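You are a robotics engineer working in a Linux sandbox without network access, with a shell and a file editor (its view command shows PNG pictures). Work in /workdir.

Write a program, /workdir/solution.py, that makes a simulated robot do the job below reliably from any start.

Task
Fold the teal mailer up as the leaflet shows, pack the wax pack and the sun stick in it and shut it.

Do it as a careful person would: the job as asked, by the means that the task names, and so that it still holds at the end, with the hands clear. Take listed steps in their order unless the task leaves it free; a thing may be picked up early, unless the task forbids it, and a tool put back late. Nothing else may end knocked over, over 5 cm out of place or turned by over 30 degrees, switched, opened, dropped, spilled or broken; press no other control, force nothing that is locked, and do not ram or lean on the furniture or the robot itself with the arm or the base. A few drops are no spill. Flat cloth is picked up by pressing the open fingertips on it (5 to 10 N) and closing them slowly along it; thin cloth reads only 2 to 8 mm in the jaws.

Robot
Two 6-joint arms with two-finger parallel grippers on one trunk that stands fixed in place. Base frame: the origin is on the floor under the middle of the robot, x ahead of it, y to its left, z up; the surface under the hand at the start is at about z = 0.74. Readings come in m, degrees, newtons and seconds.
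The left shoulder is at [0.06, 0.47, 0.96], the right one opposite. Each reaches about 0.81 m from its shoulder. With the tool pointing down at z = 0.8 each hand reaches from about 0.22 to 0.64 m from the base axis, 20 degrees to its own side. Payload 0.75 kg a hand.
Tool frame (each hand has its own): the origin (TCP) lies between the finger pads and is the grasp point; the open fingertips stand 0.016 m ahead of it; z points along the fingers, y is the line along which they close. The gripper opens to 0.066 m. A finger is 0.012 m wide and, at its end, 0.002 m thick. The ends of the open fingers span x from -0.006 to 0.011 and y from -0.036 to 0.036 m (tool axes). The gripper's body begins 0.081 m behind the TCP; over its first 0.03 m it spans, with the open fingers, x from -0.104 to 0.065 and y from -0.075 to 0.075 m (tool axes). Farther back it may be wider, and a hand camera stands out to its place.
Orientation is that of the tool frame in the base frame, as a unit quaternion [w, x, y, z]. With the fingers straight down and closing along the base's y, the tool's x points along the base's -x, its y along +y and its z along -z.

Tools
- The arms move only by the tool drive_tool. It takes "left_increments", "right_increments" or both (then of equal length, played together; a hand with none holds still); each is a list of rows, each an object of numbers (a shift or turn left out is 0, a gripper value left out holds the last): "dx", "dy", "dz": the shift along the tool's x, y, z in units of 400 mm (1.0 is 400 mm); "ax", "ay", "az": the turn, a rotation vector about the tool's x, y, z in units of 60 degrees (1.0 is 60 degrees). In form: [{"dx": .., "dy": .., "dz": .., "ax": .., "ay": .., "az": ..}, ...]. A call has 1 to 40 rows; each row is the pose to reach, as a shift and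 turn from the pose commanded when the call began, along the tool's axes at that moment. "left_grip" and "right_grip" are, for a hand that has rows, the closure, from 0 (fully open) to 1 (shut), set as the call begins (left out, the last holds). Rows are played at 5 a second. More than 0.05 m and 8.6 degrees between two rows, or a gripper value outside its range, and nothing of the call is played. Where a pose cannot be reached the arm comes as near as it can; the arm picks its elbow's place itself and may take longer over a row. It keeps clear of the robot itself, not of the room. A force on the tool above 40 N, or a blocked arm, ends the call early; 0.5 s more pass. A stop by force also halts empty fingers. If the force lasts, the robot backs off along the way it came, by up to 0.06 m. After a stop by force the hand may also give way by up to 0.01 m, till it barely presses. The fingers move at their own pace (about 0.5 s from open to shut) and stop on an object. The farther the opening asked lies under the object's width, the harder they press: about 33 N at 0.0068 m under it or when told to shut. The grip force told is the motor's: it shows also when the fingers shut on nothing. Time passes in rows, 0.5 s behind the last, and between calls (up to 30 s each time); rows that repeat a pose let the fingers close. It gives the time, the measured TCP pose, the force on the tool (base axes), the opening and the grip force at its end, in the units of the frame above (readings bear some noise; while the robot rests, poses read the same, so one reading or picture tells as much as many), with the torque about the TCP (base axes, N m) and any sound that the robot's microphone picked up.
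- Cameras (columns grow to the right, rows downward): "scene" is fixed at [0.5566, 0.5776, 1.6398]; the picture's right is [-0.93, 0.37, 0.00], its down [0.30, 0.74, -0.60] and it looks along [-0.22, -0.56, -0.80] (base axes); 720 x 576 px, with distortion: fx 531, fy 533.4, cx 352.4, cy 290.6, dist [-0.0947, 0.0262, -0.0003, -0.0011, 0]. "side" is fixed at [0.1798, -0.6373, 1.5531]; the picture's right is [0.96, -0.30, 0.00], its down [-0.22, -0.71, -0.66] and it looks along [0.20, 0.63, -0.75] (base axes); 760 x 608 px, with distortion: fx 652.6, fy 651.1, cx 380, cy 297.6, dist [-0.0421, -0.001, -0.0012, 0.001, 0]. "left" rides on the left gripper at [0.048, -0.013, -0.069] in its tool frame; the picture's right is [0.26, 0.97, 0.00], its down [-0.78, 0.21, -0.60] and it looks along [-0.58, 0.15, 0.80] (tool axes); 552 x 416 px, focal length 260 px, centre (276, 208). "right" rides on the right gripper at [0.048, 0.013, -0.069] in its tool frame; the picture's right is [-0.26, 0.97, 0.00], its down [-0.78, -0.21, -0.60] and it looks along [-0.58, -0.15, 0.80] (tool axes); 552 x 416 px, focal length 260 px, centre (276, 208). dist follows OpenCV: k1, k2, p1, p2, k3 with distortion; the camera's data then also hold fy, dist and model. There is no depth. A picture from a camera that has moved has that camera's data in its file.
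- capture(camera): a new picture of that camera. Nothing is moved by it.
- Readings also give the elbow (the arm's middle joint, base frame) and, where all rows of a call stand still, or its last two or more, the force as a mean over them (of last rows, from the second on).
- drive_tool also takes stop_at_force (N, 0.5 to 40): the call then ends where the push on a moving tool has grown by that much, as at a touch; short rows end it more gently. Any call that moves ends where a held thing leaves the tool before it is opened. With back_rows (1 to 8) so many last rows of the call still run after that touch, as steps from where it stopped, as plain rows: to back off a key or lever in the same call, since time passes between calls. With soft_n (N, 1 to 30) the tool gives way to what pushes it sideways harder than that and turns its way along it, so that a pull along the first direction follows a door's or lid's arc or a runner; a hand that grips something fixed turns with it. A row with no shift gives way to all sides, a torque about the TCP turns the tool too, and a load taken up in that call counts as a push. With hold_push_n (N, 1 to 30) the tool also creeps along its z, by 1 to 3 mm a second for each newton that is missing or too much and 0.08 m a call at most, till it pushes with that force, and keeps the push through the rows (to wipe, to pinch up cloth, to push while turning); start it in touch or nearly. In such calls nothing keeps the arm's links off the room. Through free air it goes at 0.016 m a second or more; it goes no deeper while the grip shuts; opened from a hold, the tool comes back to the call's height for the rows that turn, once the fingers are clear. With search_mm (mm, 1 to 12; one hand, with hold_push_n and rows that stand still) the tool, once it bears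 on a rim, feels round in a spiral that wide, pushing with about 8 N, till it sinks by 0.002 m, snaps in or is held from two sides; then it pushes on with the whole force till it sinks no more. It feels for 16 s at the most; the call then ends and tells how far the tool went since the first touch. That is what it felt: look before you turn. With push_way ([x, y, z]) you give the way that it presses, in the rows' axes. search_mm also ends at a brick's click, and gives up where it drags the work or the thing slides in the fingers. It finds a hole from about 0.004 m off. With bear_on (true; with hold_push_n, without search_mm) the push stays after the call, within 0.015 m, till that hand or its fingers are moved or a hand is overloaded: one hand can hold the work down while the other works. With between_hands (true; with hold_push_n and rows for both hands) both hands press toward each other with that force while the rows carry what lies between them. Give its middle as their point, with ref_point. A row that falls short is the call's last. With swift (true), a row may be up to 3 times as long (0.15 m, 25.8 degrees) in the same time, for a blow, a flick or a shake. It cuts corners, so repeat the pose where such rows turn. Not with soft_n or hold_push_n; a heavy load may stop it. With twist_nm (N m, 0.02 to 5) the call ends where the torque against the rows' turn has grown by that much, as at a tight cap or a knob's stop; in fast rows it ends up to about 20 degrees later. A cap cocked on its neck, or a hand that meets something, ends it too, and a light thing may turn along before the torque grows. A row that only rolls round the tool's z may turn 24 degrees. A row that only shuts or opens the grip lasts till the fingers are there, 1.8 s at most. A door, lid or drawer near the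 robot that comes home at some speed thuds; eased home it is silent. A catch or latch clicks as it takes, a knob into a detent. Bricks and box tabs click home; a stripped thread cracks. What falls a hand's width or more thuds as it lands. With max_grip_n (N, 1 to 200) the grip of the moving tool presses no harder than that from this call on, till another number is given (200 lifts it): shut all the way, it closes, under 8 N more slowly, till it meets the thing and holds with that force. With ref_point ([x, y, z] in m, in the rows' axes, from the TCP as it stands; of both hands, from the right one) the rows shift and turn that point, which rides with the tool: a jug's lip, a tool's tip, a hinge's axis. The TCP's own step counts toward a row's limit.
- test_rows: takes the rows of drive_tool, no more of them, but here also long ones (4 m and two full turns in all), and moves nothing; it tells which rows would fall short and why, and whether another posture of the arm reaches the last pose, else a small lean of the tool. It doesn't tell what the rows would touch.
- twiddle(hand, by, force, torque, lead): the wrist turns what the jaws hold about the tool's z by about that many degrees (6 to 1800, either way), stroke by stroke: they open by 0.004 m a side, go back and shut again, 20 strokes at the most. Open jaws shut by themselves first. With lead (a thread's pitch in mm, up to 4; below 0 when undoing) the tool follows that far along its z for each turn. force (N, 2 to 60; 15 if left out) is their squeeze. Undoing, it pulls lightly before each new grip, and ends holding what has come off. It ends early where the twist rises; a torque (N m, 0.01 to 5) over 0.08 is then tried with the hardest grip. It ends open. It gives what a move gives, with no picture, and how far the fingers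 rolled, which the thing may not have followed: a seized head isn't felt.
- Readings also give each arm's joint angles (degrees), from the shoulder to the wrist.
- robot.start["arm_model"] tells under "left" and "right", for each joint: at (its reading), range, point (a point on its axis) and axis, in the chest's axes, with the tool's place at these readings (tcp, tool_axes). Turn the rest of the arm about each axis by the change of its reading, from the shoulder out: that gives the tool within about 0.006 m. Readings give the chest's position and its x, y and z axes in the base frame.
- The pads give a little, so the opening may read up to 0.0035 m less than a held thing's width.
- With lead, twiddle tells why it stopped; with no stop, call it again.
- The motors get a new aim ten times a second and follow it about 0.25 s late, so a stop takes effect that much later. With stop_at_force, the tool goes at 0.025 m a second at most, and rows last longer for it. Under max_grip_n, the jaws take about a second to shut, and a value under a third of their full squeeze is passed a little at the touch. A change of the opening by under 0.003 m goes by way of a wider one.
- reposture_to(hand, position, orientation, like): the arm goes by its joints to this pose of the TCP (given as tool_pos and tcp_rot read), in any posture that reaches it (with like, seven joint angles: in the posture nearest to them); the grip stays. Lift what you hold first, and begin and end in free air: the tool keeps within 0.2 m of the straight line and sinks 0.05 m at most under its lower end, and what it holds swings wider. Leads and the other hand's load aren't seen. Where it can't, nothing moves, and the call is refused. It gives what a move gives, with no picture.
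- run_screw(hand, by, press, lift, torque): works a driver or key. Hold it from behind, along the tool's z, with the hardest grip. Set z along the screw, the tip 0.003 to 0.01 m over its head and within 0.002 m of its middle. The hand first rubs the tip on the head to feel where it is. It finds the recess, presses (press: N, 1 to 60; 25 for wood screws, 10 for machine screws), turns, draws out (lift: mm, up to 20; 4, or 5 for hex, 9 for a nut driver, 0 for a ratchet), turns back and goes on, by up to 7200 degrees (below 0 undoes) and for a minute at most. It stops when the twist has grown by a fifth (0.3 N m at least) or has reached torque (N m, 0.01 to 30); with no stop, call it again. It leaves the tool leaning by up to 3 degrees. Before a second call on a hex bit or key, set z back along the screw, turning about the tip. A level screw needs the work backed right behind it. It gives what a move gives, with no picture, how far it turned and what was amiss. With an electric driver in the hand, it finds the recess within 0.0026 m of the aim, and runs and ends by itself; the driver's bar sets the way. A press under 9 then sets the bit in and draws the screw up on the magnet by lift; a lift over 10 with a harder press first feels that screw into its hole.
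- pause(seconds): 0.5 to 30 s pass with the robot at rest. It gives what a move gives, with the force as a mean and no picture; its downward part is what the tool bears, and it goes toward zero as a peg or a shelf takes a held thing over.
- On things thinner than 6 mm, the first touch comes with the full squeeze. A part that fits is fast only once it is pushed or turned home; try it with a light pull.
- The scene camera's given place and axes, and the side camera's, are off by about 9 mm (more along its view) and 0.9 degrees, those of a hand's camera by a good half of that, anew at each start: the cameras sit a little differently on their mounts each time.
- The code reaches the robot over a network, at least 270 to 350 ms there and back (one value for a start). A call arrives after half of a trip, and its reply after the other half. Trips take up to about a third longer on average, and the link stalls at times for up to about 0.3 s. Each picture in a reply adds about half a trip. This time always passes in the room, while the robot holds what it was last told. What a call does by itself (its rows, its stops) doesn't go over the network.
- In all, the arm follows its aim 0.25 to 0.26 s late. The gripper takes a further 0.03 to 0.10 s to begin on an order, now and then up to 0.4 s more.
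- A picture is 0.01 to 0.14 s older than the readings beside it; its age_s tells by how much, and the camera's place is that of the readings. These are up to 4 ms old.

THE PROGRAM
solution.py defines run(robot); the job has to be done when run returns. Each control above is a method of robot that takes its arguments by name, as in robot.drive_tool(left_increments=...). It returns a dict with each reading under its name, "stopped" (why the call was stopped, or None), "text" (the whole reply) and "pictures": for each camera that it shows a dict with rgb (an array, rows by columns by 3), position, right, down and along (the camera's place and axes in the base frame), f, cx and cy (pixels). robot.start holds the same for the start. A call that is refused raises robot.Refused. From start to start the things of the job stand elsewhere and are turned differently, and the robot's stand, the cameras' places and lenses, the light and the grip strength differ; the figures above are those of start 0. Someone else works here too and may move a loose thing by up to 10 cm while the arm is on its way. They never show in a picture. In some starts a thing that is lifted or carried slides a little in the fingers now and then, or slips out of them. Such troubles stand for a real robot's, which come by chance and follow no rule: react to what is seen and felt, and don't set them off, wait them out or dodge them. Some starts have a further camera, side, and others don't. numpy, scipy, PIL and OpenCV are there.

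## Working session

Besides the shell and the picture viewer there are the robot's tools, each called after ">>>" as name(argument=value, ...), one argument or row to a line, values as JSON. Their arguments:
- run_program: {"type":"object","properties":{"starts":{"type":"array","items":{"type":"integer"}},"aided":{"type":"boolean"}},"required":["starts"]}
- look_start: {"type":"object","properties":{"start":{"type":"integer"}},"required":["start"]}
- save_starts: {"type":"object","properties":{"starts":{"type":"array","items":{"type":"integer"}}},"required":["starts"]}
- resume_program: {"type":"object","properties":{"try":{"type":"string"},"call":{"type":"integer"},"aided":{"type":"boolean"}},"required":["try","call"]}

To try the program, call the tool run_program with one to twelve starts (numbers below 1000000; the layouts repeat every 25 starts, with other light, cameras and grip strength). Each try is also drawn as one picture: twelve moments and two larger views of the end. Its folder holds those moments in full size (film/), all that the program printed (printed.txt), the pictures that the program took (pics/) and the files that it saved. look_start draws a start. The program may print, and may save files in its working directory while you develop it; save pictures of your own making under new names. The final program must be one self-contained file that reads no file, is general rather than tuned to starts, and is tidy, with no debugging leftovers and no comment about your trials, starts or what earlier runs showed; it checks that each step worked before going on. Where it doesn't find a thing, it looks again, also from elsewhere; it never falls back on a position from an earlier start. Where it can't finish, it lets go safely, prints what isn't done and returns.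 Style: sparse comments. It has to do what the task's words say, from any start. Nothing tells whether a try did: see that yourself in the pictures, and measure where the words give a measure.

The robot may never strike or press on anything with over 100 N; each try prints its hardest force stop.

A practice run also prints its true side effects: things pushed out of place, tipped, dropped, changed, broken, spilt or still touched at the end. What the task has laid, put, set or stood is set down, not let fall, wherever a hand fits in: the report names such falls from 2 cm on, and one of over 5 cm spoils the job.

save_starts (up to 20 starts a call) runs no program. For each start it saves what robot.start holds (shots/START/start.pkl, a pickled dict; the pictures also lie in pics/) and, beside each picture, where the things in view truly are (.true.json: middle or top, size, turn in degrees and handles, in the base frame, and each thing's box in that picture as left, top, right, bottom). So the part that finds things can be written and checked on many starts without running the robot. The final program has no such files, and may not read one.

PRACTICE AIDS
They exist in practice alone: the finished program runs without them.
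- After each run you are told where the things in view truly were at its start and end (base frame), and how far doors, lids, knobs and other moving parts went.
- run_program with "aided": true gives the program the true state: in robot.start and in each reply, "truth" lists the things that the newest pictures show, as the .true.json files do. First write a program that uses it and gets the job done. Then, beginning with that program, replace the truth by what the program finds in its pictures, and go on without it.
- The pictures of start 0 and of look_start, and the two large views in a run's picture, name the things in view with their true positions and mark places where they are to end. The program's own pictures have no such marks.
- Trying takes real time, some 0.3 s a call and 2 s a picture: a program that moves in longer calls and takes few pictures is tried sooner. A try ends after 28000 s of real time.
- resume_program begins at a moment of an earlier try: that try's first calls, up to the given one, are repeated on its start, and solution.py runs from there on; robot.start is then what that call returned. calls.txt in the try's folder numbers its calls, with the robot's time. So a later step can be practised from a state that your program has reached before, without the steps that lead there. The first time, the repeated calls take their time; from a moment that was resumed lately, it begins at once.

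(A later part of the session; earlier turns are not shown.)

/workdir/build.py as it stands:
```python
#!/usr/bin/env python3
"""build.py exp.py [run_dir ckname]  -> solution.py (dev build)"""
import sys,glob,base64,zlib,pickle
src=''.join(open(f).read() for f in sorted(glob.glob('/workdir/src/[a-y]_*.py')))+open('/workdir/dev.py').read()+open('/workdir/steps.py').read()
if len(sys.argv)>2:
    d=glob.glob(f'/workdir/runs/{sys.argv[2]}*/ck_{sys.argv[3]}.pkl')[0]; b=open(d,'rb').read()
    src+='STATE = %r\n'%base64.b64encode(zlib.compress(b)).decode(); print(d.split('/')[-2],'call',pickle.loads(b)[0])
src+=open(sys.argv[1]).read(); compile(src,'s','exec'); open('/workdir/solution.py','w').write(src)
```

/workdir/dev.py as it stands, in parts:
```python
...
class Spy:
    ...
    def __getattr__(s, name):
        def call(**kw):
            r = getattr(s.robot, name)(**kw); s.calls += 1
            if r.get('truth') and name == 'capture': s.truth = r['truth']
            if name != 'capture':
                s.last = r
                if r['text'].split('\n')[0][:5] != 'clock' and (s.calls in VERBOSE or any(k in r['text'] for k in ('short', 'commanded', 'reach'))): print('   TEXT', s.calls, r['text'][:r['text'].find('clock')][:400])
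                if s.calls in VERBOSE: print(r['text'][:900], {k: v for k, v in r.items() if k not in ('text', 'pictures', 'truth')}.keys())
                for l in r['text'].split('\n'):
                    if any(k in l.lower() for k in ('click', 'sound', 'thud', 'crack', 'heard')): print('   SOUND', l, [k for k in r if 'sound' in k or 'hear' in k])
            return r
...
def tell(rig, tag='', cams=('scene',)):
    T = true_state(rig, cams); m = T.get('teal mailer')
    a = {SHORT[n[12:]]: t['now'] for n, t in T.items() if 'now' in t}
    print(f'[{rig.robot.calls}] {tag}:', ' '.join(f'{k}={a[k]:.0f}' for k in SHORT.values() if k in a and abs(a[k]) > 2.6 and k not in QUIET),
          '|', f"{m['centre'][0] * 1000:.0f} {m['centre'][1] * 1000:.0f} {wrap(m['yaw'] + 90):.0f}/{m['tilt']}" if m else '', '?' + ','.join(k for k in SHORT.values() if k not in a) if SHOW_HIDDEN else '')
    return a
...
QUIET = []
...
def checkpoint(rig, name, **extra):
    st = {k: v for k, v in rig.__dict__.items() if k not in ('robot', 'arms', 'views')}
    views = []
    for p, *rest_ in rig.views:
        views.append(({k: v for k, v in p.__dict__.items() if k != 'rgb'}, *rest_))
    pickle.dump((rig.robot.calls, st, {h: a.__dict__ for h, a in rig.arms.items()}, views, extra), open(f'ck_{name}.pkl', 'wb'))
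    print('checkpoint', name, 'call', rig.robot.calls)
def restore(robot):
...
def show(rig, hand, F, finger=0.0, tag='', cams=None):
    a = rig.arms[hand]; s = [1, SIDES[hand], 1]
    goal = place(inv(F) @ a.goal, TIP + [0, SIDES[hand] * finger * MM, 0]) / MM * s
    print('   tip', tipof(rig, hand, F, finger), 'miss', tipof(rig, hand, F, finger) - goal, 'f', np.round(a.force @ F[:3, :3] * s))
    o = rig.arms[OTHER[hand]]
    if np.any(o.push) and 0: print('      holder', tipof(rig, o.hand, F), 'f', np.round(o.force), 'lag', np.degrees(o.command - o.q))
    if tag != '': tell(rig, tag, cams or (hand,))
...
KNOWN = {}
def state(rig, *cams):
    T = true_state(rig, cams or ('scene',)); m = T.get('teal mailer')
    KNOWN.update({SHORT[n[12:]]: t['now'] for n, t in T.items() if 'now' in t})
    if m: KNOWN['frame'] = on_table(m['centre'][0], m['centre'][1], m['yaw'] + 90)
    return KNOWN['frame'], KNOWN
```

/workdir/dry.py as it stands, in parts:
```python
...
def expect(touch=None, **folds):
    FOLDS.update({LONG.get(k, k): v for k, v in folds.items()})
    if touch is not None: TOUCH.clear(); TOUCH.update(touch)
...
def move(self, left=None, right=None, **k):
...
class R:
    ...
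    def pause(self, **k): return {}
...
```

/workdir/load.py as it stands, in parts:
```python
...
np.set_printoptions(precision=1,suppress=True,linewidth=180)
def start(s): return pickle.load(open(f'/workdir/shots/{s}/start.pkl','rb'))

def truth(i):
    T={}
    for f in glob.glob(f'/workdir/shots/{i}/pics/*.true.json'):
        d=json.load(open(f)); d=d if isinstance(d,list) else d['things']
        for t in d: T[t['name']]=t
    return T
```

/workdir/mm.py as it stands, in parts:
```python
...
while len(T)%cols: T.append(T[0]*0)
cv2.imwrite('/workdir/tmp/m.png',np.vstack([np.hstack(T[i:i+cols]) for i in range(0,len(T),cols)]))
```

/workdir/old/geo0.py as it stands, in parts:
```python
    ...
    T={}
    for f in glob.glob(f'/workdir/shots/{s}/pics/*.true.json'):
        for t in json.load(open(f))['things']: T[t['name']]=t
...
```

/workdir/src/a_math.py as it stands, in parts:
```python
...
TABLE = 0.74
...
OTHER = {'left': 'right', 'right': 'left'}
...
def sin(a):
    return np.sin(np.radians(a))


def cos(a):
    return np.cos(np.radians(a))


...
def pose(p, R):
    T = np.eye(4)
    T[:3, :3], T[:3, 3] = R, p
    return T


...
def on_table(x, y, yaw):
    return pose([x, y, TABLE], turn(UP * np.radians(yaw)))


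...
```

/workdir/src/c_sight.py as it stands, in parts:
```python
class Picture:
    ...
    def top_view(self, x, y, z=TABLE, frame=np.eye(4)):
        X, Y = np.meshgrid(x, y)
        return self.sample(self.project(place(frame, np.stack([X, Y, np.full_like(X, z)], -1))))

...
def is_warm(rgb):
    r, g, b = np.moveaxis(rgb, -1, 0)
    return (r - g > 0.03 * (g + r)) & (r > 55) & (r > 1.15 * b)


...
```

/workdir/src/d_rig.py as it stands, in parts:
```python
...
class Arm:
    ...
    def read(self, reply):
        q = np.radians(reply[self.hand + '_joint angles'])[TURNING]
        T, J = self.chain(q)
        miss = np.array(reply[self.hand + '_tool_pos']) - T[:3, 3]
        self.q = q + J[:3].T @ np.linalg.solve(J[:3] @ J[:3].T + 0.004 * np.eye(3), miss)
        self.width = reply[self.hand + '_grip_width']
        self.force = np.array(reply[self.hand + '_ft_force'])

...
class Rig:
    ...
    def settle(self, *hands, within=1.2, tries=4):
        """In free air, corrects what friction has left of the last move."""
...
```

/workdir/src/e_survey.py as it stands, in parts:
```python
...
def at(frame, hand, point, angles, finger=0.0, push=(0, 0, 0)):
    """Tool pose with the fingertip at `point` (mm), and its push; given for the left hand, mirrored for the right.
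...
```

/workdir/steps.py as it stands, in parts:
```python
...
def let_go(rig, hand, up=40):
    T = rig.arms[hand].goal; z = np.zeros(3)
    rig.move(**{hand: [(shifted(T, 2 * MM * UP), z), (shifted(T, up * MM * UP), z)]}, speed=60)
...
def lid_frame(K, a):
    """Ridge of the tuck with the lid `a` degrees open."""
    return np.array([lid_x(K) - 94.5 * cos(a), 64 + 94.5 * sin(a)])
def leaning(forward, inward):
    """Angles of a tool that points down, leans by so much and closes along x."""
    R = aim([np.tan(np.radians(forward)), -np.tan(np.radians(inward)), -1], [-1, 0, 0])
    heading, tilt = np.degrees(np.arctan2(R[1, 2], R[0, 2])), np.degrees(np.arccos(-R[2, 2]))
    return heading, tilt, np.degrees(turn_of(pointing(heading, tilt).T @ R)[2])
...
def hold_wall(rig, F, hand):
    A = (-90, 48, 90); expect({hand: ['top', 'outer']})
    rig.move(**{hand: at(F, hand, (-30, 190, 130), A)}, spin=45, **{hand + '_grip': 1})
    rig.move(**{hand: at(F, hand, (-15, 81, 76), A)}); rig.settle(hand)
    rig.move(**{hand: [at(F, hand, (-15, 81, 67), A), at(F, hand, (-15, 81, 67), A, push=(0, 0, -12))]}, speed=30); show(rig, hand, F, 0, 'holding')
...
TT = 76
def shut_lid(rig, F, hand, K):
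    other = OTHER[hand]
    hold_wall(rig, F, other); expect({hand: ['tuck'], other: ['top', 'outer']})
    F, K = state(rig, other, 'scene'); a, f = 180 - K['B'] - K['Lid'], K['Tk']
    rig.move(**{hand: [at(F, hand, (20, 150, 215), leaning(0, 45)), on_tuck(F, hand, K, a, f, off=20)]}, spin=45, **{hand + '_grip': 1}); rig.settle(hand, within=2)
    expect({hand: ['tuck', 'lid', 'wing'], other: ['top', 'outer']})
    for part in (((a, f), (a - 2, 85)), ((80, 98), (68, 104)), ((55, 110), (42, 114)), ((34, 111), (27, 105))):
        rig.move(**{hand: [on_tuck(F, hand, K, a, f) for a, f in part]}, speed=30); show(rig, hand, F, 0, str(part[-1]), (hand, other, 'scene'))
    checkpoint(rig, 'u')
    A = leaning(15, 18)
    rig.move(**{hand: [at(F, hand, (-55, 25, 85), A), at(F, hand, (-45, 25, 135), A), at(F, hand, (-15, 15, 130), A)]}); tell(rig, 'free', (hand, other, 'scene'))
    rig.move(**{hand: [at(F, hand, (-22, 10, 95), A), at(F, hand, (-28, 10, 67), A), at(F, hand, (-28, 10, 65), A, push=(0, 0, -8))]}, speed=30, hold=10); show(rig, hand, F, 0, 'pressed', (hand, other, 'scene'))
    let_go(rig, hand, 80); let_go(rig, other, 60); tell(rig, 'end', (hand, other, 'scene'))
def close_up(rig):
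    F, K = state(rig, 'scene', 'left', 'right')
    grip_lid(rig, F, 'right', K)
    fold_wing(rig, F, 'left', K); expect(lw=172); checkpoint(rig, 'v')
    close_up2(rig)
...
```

>>> resume_program(
  try="runs/039_start6",
  call=443,
  aided=true,
)

```text
start 6: the program ran to its end; ended at 901 s after 113 calls; force stops 0; side effects: none; picture: runs/042_start6/film.png
truly, at the start (base frame, m): teal mailer middle [0.37, 0.003, 0.741], turned -113.0 degrees; wax pack middle [0.418, 0.376, 0.75], turned -17.0 degrees; teal mailer inside top [0.373, 0.001, 0.743], turned -113.0 degrees; sun stick middle [0.482, -0.311, 0.749], turned -20.0 degrees; teal mailer right outer wall middle [0.325, -0.103, 0.741], turned to -0.0 degrees (shut 90.0, open 0.0); teal mailer right wall top middle [0.312, -0.135, 0.741], turned to -0.0 degrees (shut 90.0, open 0.0); teal mailer right back ear middle [0.403, -0.121, 0.741], turned to 0.0 degrees (shut 90.0, open 0.0); teal mailer right inner wall middle [0.298, -0.167, 0.741], turned to -0.0 degrees (shut 90.0, open 0.0); teal mailer right front ear middle [0.258, -0.06, 0.741], turned to -0.0 degrees (shut 90.0, open 0.0); teal mailer back wall middle [0.444, -0.029, 0.741], turned to -0.0 degrees (shut 90.0, open 0.0); teal mailer right lid wing middle [0.479, -0.147, 0.741], turned to 0.0 degrees (shut 90.0, open 0.0); teal mailer front wall middle [0.296, 0.034, 0.741], turned to 0.0 degrees (shut 90.0, open 0.0); teal mailer left front ear middle [0.336, 0.127, 0.741], turned to -0.0 degrees (shut 90.0, open 0.0); teal mailer lid middle [0.517, -0.059, 0.741], turned to -0.0 degrees (shut 90.0, open 0.0); teal mailer left outer wall middle [0.414, 0.109, 0.741], turned to -0.0 degrees (shut 90.0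, open 0.0); teal mailer left wall top middle [0.428, 0.141, 0.741], turned to -0.0 degrees (shut 90.0, open 0.0)
truly, at the end (base frame, m): teal mailer middle [0.402, -0.007, 0.741], turned -95.0 degrees; wax pack middle [0.41, 0.007, 0.753], turned 175.0 degrees; teal mailer inside top [0.406, -0.007, 0.743], turned -95.0 degrees; sun stick middle [0.406, -0.051, 0.752], turned 4.0 degrees; teal mailer tuck flap middle [0.415, -0.008, 0.902], turned to 67.2 degrees (shut 90.0, open 0.0); teal mailer right lid wing middle [0.423, -0.077, 0.846], turned to 99.5 degrees (shut 90.0, open 0.0); teal mailer right wall top middle [0.395, -0.087, 0.805], turned to 79.5 degrees (shut 90.0, open 0.0); teal mailer left lid wing middle [0.435, 0.057, 0.846], turned to 103.3 degrees (shut 90.0, open 0.0); teal mailer lid middle [0.451, -0.011, 0.85], turned to 19.7 degrees (shut 90.0, open 0.0); teal mailer right inner wall middle [0.395, -0.083, 0.775], turned to 99.8 degrees (shut 90.0, open 0.0); teal mailer right outer wall middle [0.395, -0.09, 0.773], turned to 89.6 degrees (shut 90.0, open 0.0); teal mailer right front ear middle [0.367, -0.084, 0.772], turned to 89.4 degrees (shut 90.0, open 0.0); teal mailer left wall top middle [0.409, 0.073, 0.805], turned to 81.0 degrees (shut 90.0, open 0.0); teal mailer front wall middle [0.352, -0.002, 0.773], turned to 88.4 degrees (shut 90.0, open 0.0); teal mailer left inner wall middle [0.409, 0.07, 0.775], turned to 98.2 degrees (shut 90.0, open 0.0); teal mailer left front ear middle [0.381, 0.076, 0.772], turned to 89.4 degrees (shut 90.0, open 0.0)
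truly, parts that move: teal mailer right outer wall turns from 90 (shut) to 0 (open) degrees: -0 at the start, -0 to 89.6 on the way, 89.6 at the end; teal mailer right wall top turns from 90 (shut) to 0 (open) degrees: -0 at the start, -0 to 79.5 on the way, 79.5 at the end; teal mailer right back ear turns from 90 (shut) to 0 (open) degrees: 0 at the start, 0 to 89.4 on the way, 89.4 at the end; teal mailer right inner wall turns from 90 (shut) to 0 (open) degrees: -0 at the start, -0 to 99.9 on the way, 99.8 at the end; teal mailer right front ear turns from 90 (shut) to 0 (open) degrees: -0 at the start, -0 to 89.4 on the way, 89.4 at the end; teal mailer back wall turns from 90 (shut) to 0 (open) degrees: -0 at the start, -0 to 88.1 on the way, 81.4 at the end; teal mailer right lid wing turns from 90 (shut) to 0 (open) degrees: 0 at the start, 0 to 172 on the way, 99.5 at the end; teal mailer front wall turns from 90 (shut) to 0 (open) degrees: 0 at the start, 0 to 88.6 on the way, 88.4 at the end
70.9 103.3] miss [ 2.4  2.4 -2.7] f [-6.  6.  3.]
[465] 100: B=84 Lid=8 lt=81 lw=98 rt=79 | 397 -2 -5/2 
   tip [ 41.8  35.1 103.1] miss [ 1.2  0.8 -2.9] f [-9.  4.  5.]
[467] 165: B=84 Lid=9 lt=81 lw=159 rt=79 | 397 -2 -5/3 
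   tip [53.6 31.2 99.6] miss [-0.5 -0.8 -6.4] f [ 3. -2. 15.]
[470] pinched: F=89 B=84 Lid=9 lt=81 lw=172 rt=79 | 397 -3 -5/3 
0.0074
checkpoint v call 470
   tip [ 27.   48.3 175.3] miss [-0.7 -0.7  0.5] f [0. 2. 5.]
[480] 60: F=89 B=84 Lid=10 Tk=56 lt=81 lw=172 rt=79 | 397 -3 -4/3 
   tip [ 27.2  48.2 143.3] miss [ 0.1 -0.8  0.1] f [-7.  6.  7.]
[483] 118: B=84 Lid=11 Tk=116 lt=81 lw=172 rt=79 | 397 -3 -4/3 
[488] tuck: F=88 B=84 Lid=10 Tk=62 lt=81 lw=172 rt=79 | 397 -3 -4/3 
   tip [ 74.6 111.  106.4] miss [ 0.7 -1.   0.4] f [ 4. -4. -3.]
[495] behind: F=88 B=84 Lid=10 Tk=62 lt=81 lw=172 rt=79 | 397 -3 -4/3 
   tip [ 27.9 100.9 104.6] miss [ 1.5  0.5 -1.4] f [ 8. -2. -6.]
[497] 50: B=84 Lid=9 Tk=62 lt=81 lw=172 rt=79 rw=50 | 397 -3 -4/3 
   tip [ 16.1  68.9 105.4] miss [ 1.4  0.4 -0.6] f [-4.  6.  4.]
[499] 100: B=84 Lid=9 Tk=62 lt=81 lw=172 rt=79 rw=98 | 397 -3 -4/3 
   tip [ 40.2  34.7 104.3] miss [-0.6  0.4 -1.7] f [-9.  5.  2.]
[501] 165: B=84 Lid=9 Tk=62 lt=81 lw=172 rt=79 rw=160 | 397 -3 -4/3 
   tip [ 51.6  30.5 101. ] miss [-2.8 -1.5 -5. ] f [ 5. -5. 12.]
[504] pinched: B=84 Lid=9 Tk=62 lt=81 lw=172 rt=79 rw=172 | 396 -3 -4/2 
0.0077
[512] wings free: lt=81 lw=104 rt=79 rw=100 | 401 -6 -5/0 
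checkpoint w call 512
   tip [-15.2  81.5  65.4] miss [-0.2  0.5 -1.6] f [-0. -1. 11.]
[520] holding: F=88 B=84 Lid=5 Tk=62 lt=81 lw=104 rt=79 rw=100 | 401 -6 -5/0 
   tip [ 21.7  24.7 162.1] miss [ 0.3 -0.3 -3.5] f [ 1. -0.  5.]
[531] (89.3, 85): F=88 B=83 Lid=8 Tk=89 lt=81 lw=104 rt=79 rw=100 | 401 -6 -5/0 
   tip [ -7.   24.4 137.2] miss [ 2.5 -0.6  2. ] f [ 7. -6.  3.]
[535] (68, 104): F=88 B=88 Lid=22 Tk=111 lt=81 lw=103 rt=79 rw=100 | 401 -6 -5/0 
   tip [-30.3  22.7  96. ] miss [-1.4 -2.3 -0.3] f [-2. -1.  6.]
[539] (42, 114): F=88 B=84 Lid=41 Tk=115 lt=81 lw=103 rt=79 rw=100 | 402 -7 -5/0 
   tip [-35.4  27.8  72.3] miss [ 4.1  2.8 -2.2] f [ 2. -0.  4.]
[543] (27, 105): F=88 Lid=18 Tk=67 lt=81 lw=103 rt=79 rw=100 | 402 -7 -5/0 
checkpoint u call 543
[547] free: F=88 Lid=14 Tk=69 lt=81 lw=103 rt=79 rw=100 | 402 -7 -5/0 
   tip [-33.7  13.2  53.2] miss [ -5.7   3.2 -11.8] f [-2.  2.  5.]
[551] pressed: F=88 Lid=21 Tk=107 lt=81 lw=103 rt=80 rw=100 | 402 -7 -5/0 
[556] end: F=88 Lid=20 Tk=67 lt=81 lw=103 rt=80 rw=100 | 402 -7 -5/0
```

```bash
cd /workdir; python3 - <<'E'
s=open('steps.py').read()
old=s[s.index("def shut_lid"):s.index("def close_up(")]
s=s.replace(old,'''SPAN = 38
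def on_lid(F, hand, K, a, e, forward, off=2.5, push=1.0):
    n = np.array([sin(a), cos(a)]); p = lid_frame(K, a) + e * np.array([cos(a), -sin(a)]) + off * n
    return at(F, hand, (p[0], 20, p[1]), leaning(forward, np.interp(a, (30, 90), (15, 32))), -SPAN / 2, (-push * n[0], 0, -push * n[1]))
def astride(F, hand, K, a, fold):
    forward = np.interp(a, (25, 50, 90), (28, 8, -8))
    n = np.array([sin(a - fold), cos(a - fold)]); jaws = np.array([cos(forward), sin(forward)])
    e = (2.5 + SPAN * jaws @ n - 2.5 * cos(fold)) / -sin(fold)
    return on_lid(F, hand, K, a, e, forward)
def shut_lid(rig, F, hand, K):
    other = OTHER[hand]
    hold_wall(rig, F, other); expect({hand: ['tuck'], other: ['top', 'outer']})
    F, K = state(rig, other, 'scene'); a, f = 180 - K['B'] - K['Lid'], K['Tk']
    rig.move(**{hand: [at(F, hand, (20, 150, 225), leaning(0, 45)), on_lid(F, hand, K, a, -38, -8, 7)]}, spin=45, **{hand + '_grip': 1 - SPAN / 66}); rig.settle(hand, within=2)
    expect({hand: ['tuck', 'lid', 'wing'], other: ['top', 'outer']})
    rig.move(**{hand: [on_lid(F, hand, K, a, -16, -8, 7), on_lid(F, hand, K, a, 8, -8, 5)]}, speed=30); show(rig, hand, F, 0, 'on', (hand, other, 'scene'))
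    for part in (((78, 108), (66, 110)), ((54, 110), (42, 110)), ((34, 110), (25, 106))):
        rig.move(**{hand: [astride(F, hand, K, a, f) for a, f in part]}, speed=30); show(rig, hand, F, 0, str(part[-1]), (hand, other, 'scene'))
    rig.move(**{hand: [on_lid(F, hand, K, 22, 26, 10), on_lid(F, hand, K, 16, 22, -4)]}, speed=30); show(rig, hand, F, 0, 'turned', (hand, other, 'scene'))
    checkpoint(rig, 'u')
    rig.move(**{hand: [on_lid(F, hand, K, 7, 22, -8), on_lid(F, hand, K, -1, 22, -8, push=6)]}, speed=20, hold=15); show(rig, hand, F, 0, 'pressed', (hand, other, 'scene'))
    let_go(rig, hand, 80); let_go(rig, other, 60); tell(rig, 'end', (hand, other, 'scene'))
    rig.robot.pause(seconds=20); tell(rig, 'later', (hand, other, 'scene'))
''')
open('steps.py','w').write(s)
E
cat > x18.py <<'E'
def run(robot):
    rig, _ = restore(robot)
    KNOWN.update(F=88, B=84, Lid=5, Tk=62); QUIET.extend('lfe lbe rfe rbe lo li ro ri lt rt'.split())
    F, K = state(rig, 'left', 'scene'); shut_lid(rig, F, 'left', K)
E
./build.py x18.py 042 w; ./dry.py 0.401 -0.006 -5 B=84 Lid=5 Tk=62 lw=102 rw=102 F=88 lfe=87 lbe=90 rfe=90 rbe=90 ro=90 rt=90 ri=90 lo=90 lt=90 li=90 | cut -c1-250
```

```text
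042_start6 call 512
  !hold_wall:983 r:finger-right front ear 6.0 4
   tip [-15.  81.  67.] miss [0. 0. 0.] f [ 6. -3. -4.]
   tip [ 43.2  21.2 152.3] miss [0. 0. 0.] f [ 8. -1. -4.]
   tip [ 10.1  19.8 129.3] miss [0. 0. 0.] f [ 8. -1. -4.]
   tip [ -9.9  18.6 105.4] miss [0. 0. 0.] f [ 8. -1. -4.]
   tip [-20.3  17.8  85.9] miss [0. 0. 0.] f [ 8. -1. -4.]
   tip [-32.4  20.3  87.6] miss [0. 0. 0.] f [ 8. -1. -4.]
  !shut_lid:1017 l:finger-front 3.1 20
   tip [-35.8  20.7  67.7] miss [0. 0. 0.] f [ 8. -1. -4.]Traceback (most recent call last):
  File "/workdir/./dry.py", line 92, in <module>
    ns['run'](R())
    ~~~~~~~~~^^^^^
  File "<string>", line 1035, in run
  File "<string>", line 1019, in shut_lid
  File "<string>", line 648, in call
KeyError: 'text'
```

>>> resume_program(
  try="runs/042_start6",
  call=512,
  aided=true,
)

```text
start 6: the program ran to its end; ended at 924 s after 48 calls; force stops 0; side effects: none; picture: runs/043_start6/film.png
truly, at the start (base frame, m): teal mailer middle [0.37, 0.003, 0.741], turned -113.0 degrees; wax pack middle [0.418, 0.376, 0.75], turned -17.0 degrees; teal mailer inside top [0.373, 0.001, 0.743], turned -113.0 degrees; sun stick middle [0.482, -0.311, 0.749], turned -20.0 degrees; teal mailer right outer wall middle [0.325, -0.103, 0.741], turned to -0.0 degrees (shut 90.0, open 0.0); teal mailer right wall top middle [0.312, -0.135, 0.741], turned to -0.0 degrees (shut 90.0, open 0.0); teal mailer right back ear middle [0.403, -0.121, 0.741], turned to 0.0 degrees (shut 90.0, open 0.0); teal mailer right inner wall middle [0.298, -0.167, 0.741], turned to -0.0 degrees (shut 90.0, open 0.0); teal mailer right front ear middle [0.258, -0.06, 0.741], turned to -0.0 degrees (shut 90.0, open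 0.0); teal mailer back wall middle [0.444, -0.029, 0.741], turned to -0.0 degrees (shut 90.0, open 0.0); teal mailer right lid wing middle [0.479, -0.147, 0.741], turned to 0.0 degrees (shut 90.0, open 0.0); teal mailer front wall middle [0.296, 0.034, 0.741], turned to 0.0 degrees (shut 90.0, open 0.0); teal mailer left front ear middle [0.336, 0.127, 0.741], turned to -0.0 degrees (shut 90.0, open 0.0); teal mailer lid middle [0.517, -0.059, 0.741], turned to -0.0 degrees (shut 90.0, open 0.0); teal mailer left outer wall middle [0.414, 0.109, 0.741], turned to -0.0 degrees (shut 90.0, open 0.0); teal mailer left wall top middle [0.428, 0.141, 0.741], turned to -0.0 degrees (shut 90.0, open 0.0)
truly, at the end (base frame, m): teal mailer middle [0.4, -0.003, 0.741], turned -94.0 degrees; wax pack middle [0.408, 0.01, 0.753], turned 175.0 degrees; sun stick middle [0.405, -0.047, 0.752], turned 4.0 degrees; teal mailer right wall top middle [0.394, -0.083, 0.805], turned to 79.5 degrees (shut 90.0, open 0.0); teal mailer lid middle [0.402, -0.003, 0.814], turned to 78.5 degrees (shut 90.0, open 0.0); teal mailer right lid wing middle [0.393, -0.071, 0.792], turned to 99.7 degrees (shut 90.0, open 0.0); teal mailer tuck flap middle [0.354, 0.0, 0.795], turned to 98.0 degrees (shut 90.0, open 0.0); teal mailer left wall top middle [0.406, 0.077, 0.805], turned to 81.0 degrees (shut 90.0, open 0.0); teal mailer left lid wing middle [0.403, 0.064, 0.792], turned to 103.2 degrees (shut 90.0, open 0.0); teal mailer right inner wall middle [0.394, -0.079, 0.775], turned to 99.8 degrees (shut 90.0, open 0.0); teal mailer right outer wall middle [0.394, -0.086, 0.773], turned to 89.6 degrees (shut 90.0, open 0.0); teal mailer front wall middle [0.349, 0.001, 0.773], turned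 to 87.2 degrees (shut 90.0, open 0.0); teal mailer left outer wall middle [0.406, 0.08, 0.773], turned to 89.6 degrees (shut 90.0, open 0.0); teal mailer back wall middle [0.449, -0.007, 0.773], turned to 90.1 degrees (shut 90.0, open 0.0); teal mailer left back ear middle [0.433, 0.075, 0.771], turned to 89.4 degrees (shut 90.0, open 0.0); leaflet middle [0.816, 0.017, 0.873], turned -91.0 degrees
truly, parts that move: teal mailer right outer wall turns from 90 (shut) to 0 (open) degrees: -0 at the start, -0 to 89.7 on the way, 89.6 at the end; teal mailer right wall top turns from 90 (shut) to 0 (open) degrees: -0 at the start, -0 to 79.5 on the way, 79.5 at the end; teal mailer right back ear turns from 90 (shut) to 0 (open) degrees: 0 at the start, 0 to 89.4 on the way, 89.4 at the end; teal mailer right inner wall turns from 90 (shut) to 0 (open) degrees: -0 at the start, -0 to 99.9 on the way, 99.8 at the end; teal mailer right front ear turns from 90 (shut) to 0 (open) degrees: -0 at the start, -0 to 89.4 on the way, 89.4 at the end; teal mailer back wall turns from 90 (shut) to 0 (open) degrees: -0 at the start, -0 to 90.4 on the way, 90.1 at the end; teal mailer right lid wing turns from 90 (shut) to 0 (open) degrees: 0 at the start, 0 to 172 on the way, 99.7 at the end; teal mailer front wall turns from 90 (shut) to 0 (open) degrees: 0 at the start, 0 to 88.6 on the way, 87.2 at the end
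   tip [-15.4  82.1  65.6] miss [-0.4  1.1 -1.4] f [-3.  2. 13.]
[520] holding: F=88 B=84 Lid=5 Tk=62 lw=104 rw=100 | 401 -6 -5/0 
   tip [ 44.2  19.9 152.4] miss [-0.  -1.3  0.1] f [1. 1. 6.]
[531] on: F=88 B=83 Lid=6 Tk=106 lw=104 rw=100 | 401 -6 -5/0 
   tip [  9.8  17.5 131.2] miss [-0.8 -2.4  2. ] f [ 7. -5.  2.]
[535] (66, 110): F=88 B=87 Lid=23 Tk=112 lw=103 rw=100 | 401 -6 -5/0 
   tip [-10.1  15.3 109.7] miss [-0.8 -3.3  4.2] f [ 5. -5.  3.]
[539] (42, 110): F=88 Lid=42 Tk=115 lw=103 rw=100 | 401 -7 -5/0 
   tip [-21.2  14.1  88.5] miss [-1.4 -3.7  2.7] f [ 4. -6.  1.]
[543] (25, 106): F=88 B=89 Lid=61 Tk=114 lw=103 rw=100 | 401 -7 -5/0 
stopped: stopped in row 7 (left hand): the held thing left the tool; the commanded pose is now the measured one
   tip [-23.9  16.7  86.4] miss [0. 0. 0.] f [ 6. -7.  0.]
[547] turned: F=88 B=90 Lid=67 Tk=103 lw=103 rw=100 | 404 -7 -5/0 
checkpoint u call 547
   tip [-33.3  19.4  79.7] miss [ 1.9 -1.2 12. ] f [-3.  2. 18.]
[551] pressed: F=87 B=90 Lid=79 Tk=98 lw=103 rw=100 | 400 -4 -4/0 
[556] end: F=87 B=90 Lid=78 Tk=98 lw=103 rw=100 | 400 -3 -4/0 
[560] later: F=87 B=90 Lid=78 Tk=98 lw=103 rw=100 | 400 -3 -4/0
```

```bash
cd /workdir; cat load.py; cat > tmp/tops.py <<'E'
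import pickle,glob,json
exec(''.join(open(f).read() for f in sorted(glob.glob('/workdir/src/[a-c]_*.py'))))
x, y = np.arange(0.0, 0.9, 0.004), np.arange(-0.7, 0.7, 0.004); T = []; sizes=set()
for s in range(25):
    st = pickle.load(open(f'/workdir/shots/{s}/start.pkl', 'rb'))
    p = Picture('scene', st['pictures']['scene']); v = np.uint8(p.top_view(x, y)).transpose(1, 0, 2)[::-1, ::-1].copy()
    for g in (0.2, 0.3, 0.6, 0.7): v[len(x) - 1 - int(g / 0.004), ::6] = (255, 0, 0)
    for g in (-0.5,-0.4, 0.4,0.5): v[::6, len(y) - 1 - int((g + .7) / 0.004)] = (255, 0, 0)
    cv2.putText(v, f'{s} {np.round(p.told[:3,3],1)}', (2, 14), 0, 0.45, (255, 255, 0), 1); T.append(v[..., ::-1])
    for f in glob.glob(f'/workdir/shots/{s}/pics/*.true.json'):
        d=json.load(open(f))
        for t in d if isinstance(d,list) else d['things']:
            if 'size' in t and t['name'] in ('wax pack','sun stick','teal mailer','leaflet'): sizes.add((t['name'],tuple(t['size'])))
cv2.imwrite('/workdir/tmp/m.png', np.vstack([np.hstack(T[i:i + 5]) for i in range(0, 25, 5)])); print(sizes)
E
python3 tmp/tops.py
```

```text
import glob,pickle,json,time
exec(''.join(open(f).read() for f in sorted(glob.glob('/workdir/src/[a-y]_*.py'))))
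np.set_printoptions(precision=1,suppress=True,linewidth=180)
def start(s): return pickle.load(open(f'/workdir/shots/{s}/start.pkl','rb'))

def truth(i):
    T={}
    for f in glob.glob(f'/workdir/shots/{i}/pics/*.true.json'):
        d=json.load(open(f)); d=d if isinstance(d,list) else d['things']
        for t in d: T[t['name']]=t
    return T
{('teal mailer', (0.166, 0.098, 0.003)), ('wax pack', (0.07, 0.048, 0.02)), ('sun stick', (0.074, 0.034, 0.018))}
```

View /workdir/tmp/m.png

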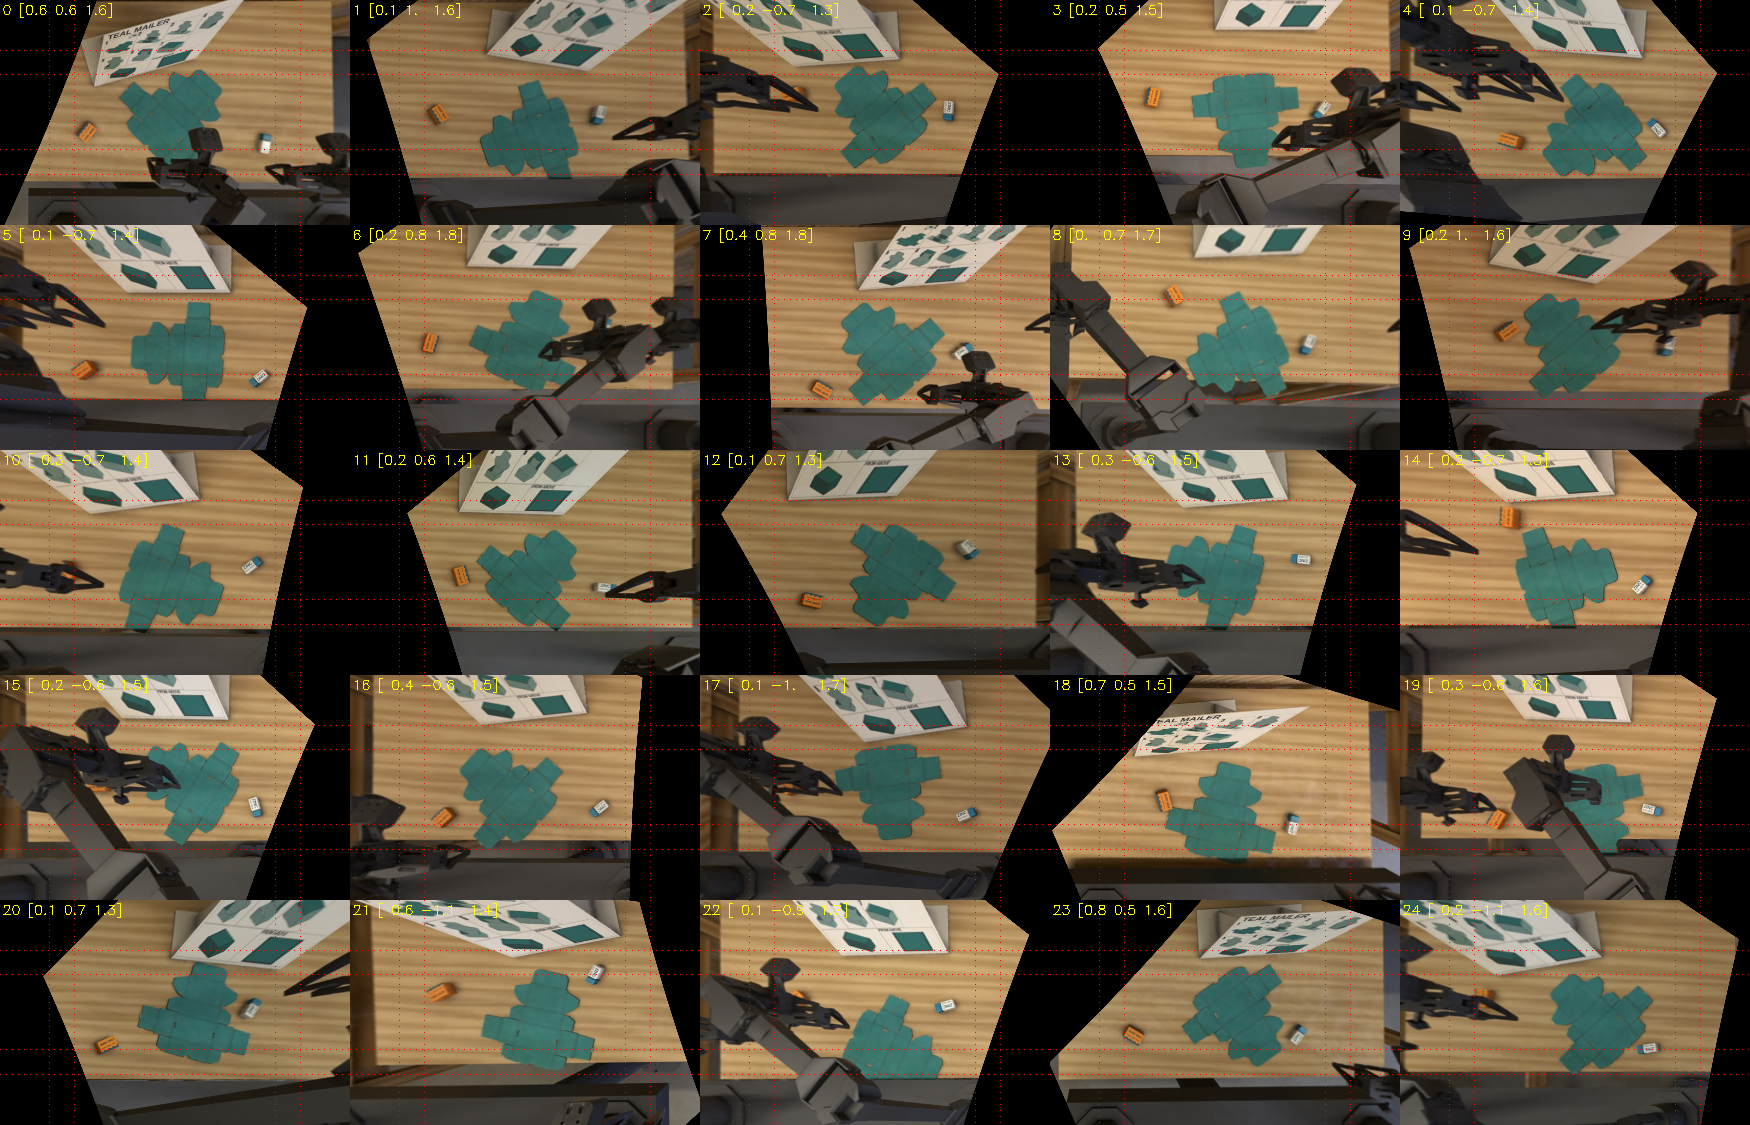

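```bash
cd /workdir; cat > tmp/col.py <<'E'
exec(open('/workdir/load.py').read())
import matplotlib
E
cat > tmp/col.py <<'E'
exec(open('/workdir/load.py').read())
tint=lambda c: np.log((c[...,[0,2]]+4)/(c[...,1:2]+4))
T=[];S={'wax pack':[], 'sun stick':[], 'wood':[]}
for s in range(25):
    st=start(s); tr=truth(s)
    for cam in ('scene','side','left','right'):
        if cam not in st['pictures']: continue
        p=Picture(cam,st['pictures'][cam]); v=p.top_view(np.arange(.3,.56,.004),np.arange(-.45,.45,.004)); w=is_warm(v)
        if w.sum()<300: continue
        wood=np.median(tint(v[w]),0); lum=np.median(v[w][:,1]); d=tint(v[w])-wood
        S['wood'].append(np.r_[wood,np.percentile(d[:,0],[2,98]),np.percentile(d[:,1],[2,98]),lum/100])
        js=json.load(open(glob.glob(f'/workdir/shots/{s}/pics/*{cam}.true.json')[0])); js=js if isinstance(js,list) else js['things']
        for t in js:
            if t['name'] in S and cam in ('scene','left','right') :
                g=np.arange(-.07,.07,.00125); c=p.top_view(g,g,0.758,on_table(*t['centre'][:2],t['yaw'])@pose([0,0,-TABLE],np.eye(3)))
                d=tint(c)-wood; im=np.dstack([128+250*d[...,1],128*c[...,1]/lum,128+250*d[...,0]])
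                T.append((t['name'],np.vstack([np.uint8(c[...,::-1]),np.uint8(np.clip(im,0,255))])))
np.set_printoptions(precision=2); W=np.array(S['wood']); print(np.percentile(W,[0,10,50,90,100],axis=0))
rows=[]
for n in ('wax pack','sun stick'):
    L=[im for k,im in T if k==n]; print(n,len(L)); L=L[::max(1,len(L)//14)][:14]; rows.append(np.hstack(L+[L[0]*0]*(14-len(L))))
cv2.imwrite('/workdir/tmp/m.png',np.vstack(rows))
E
python3 tmp/col.py
```

```text
[[ 0.15 -0.44 -0.18  0.03 -0.59  0.04  1.05]
 [ 0.18 -0.42 -0.14  0.03 -0.49  0.06  1.16]
 [ 0.21 -0.39 -0.05  0.16 -0.13  0.08  1.28]
 [ 0.24 -0.36 -0.03  0.29 -0.05  0.28  1.43]
 [ 0.32 -0.33 -0.02  0.32 -0.05  0.32  1.6 ]]
wax pack 75
sun stick 75
```

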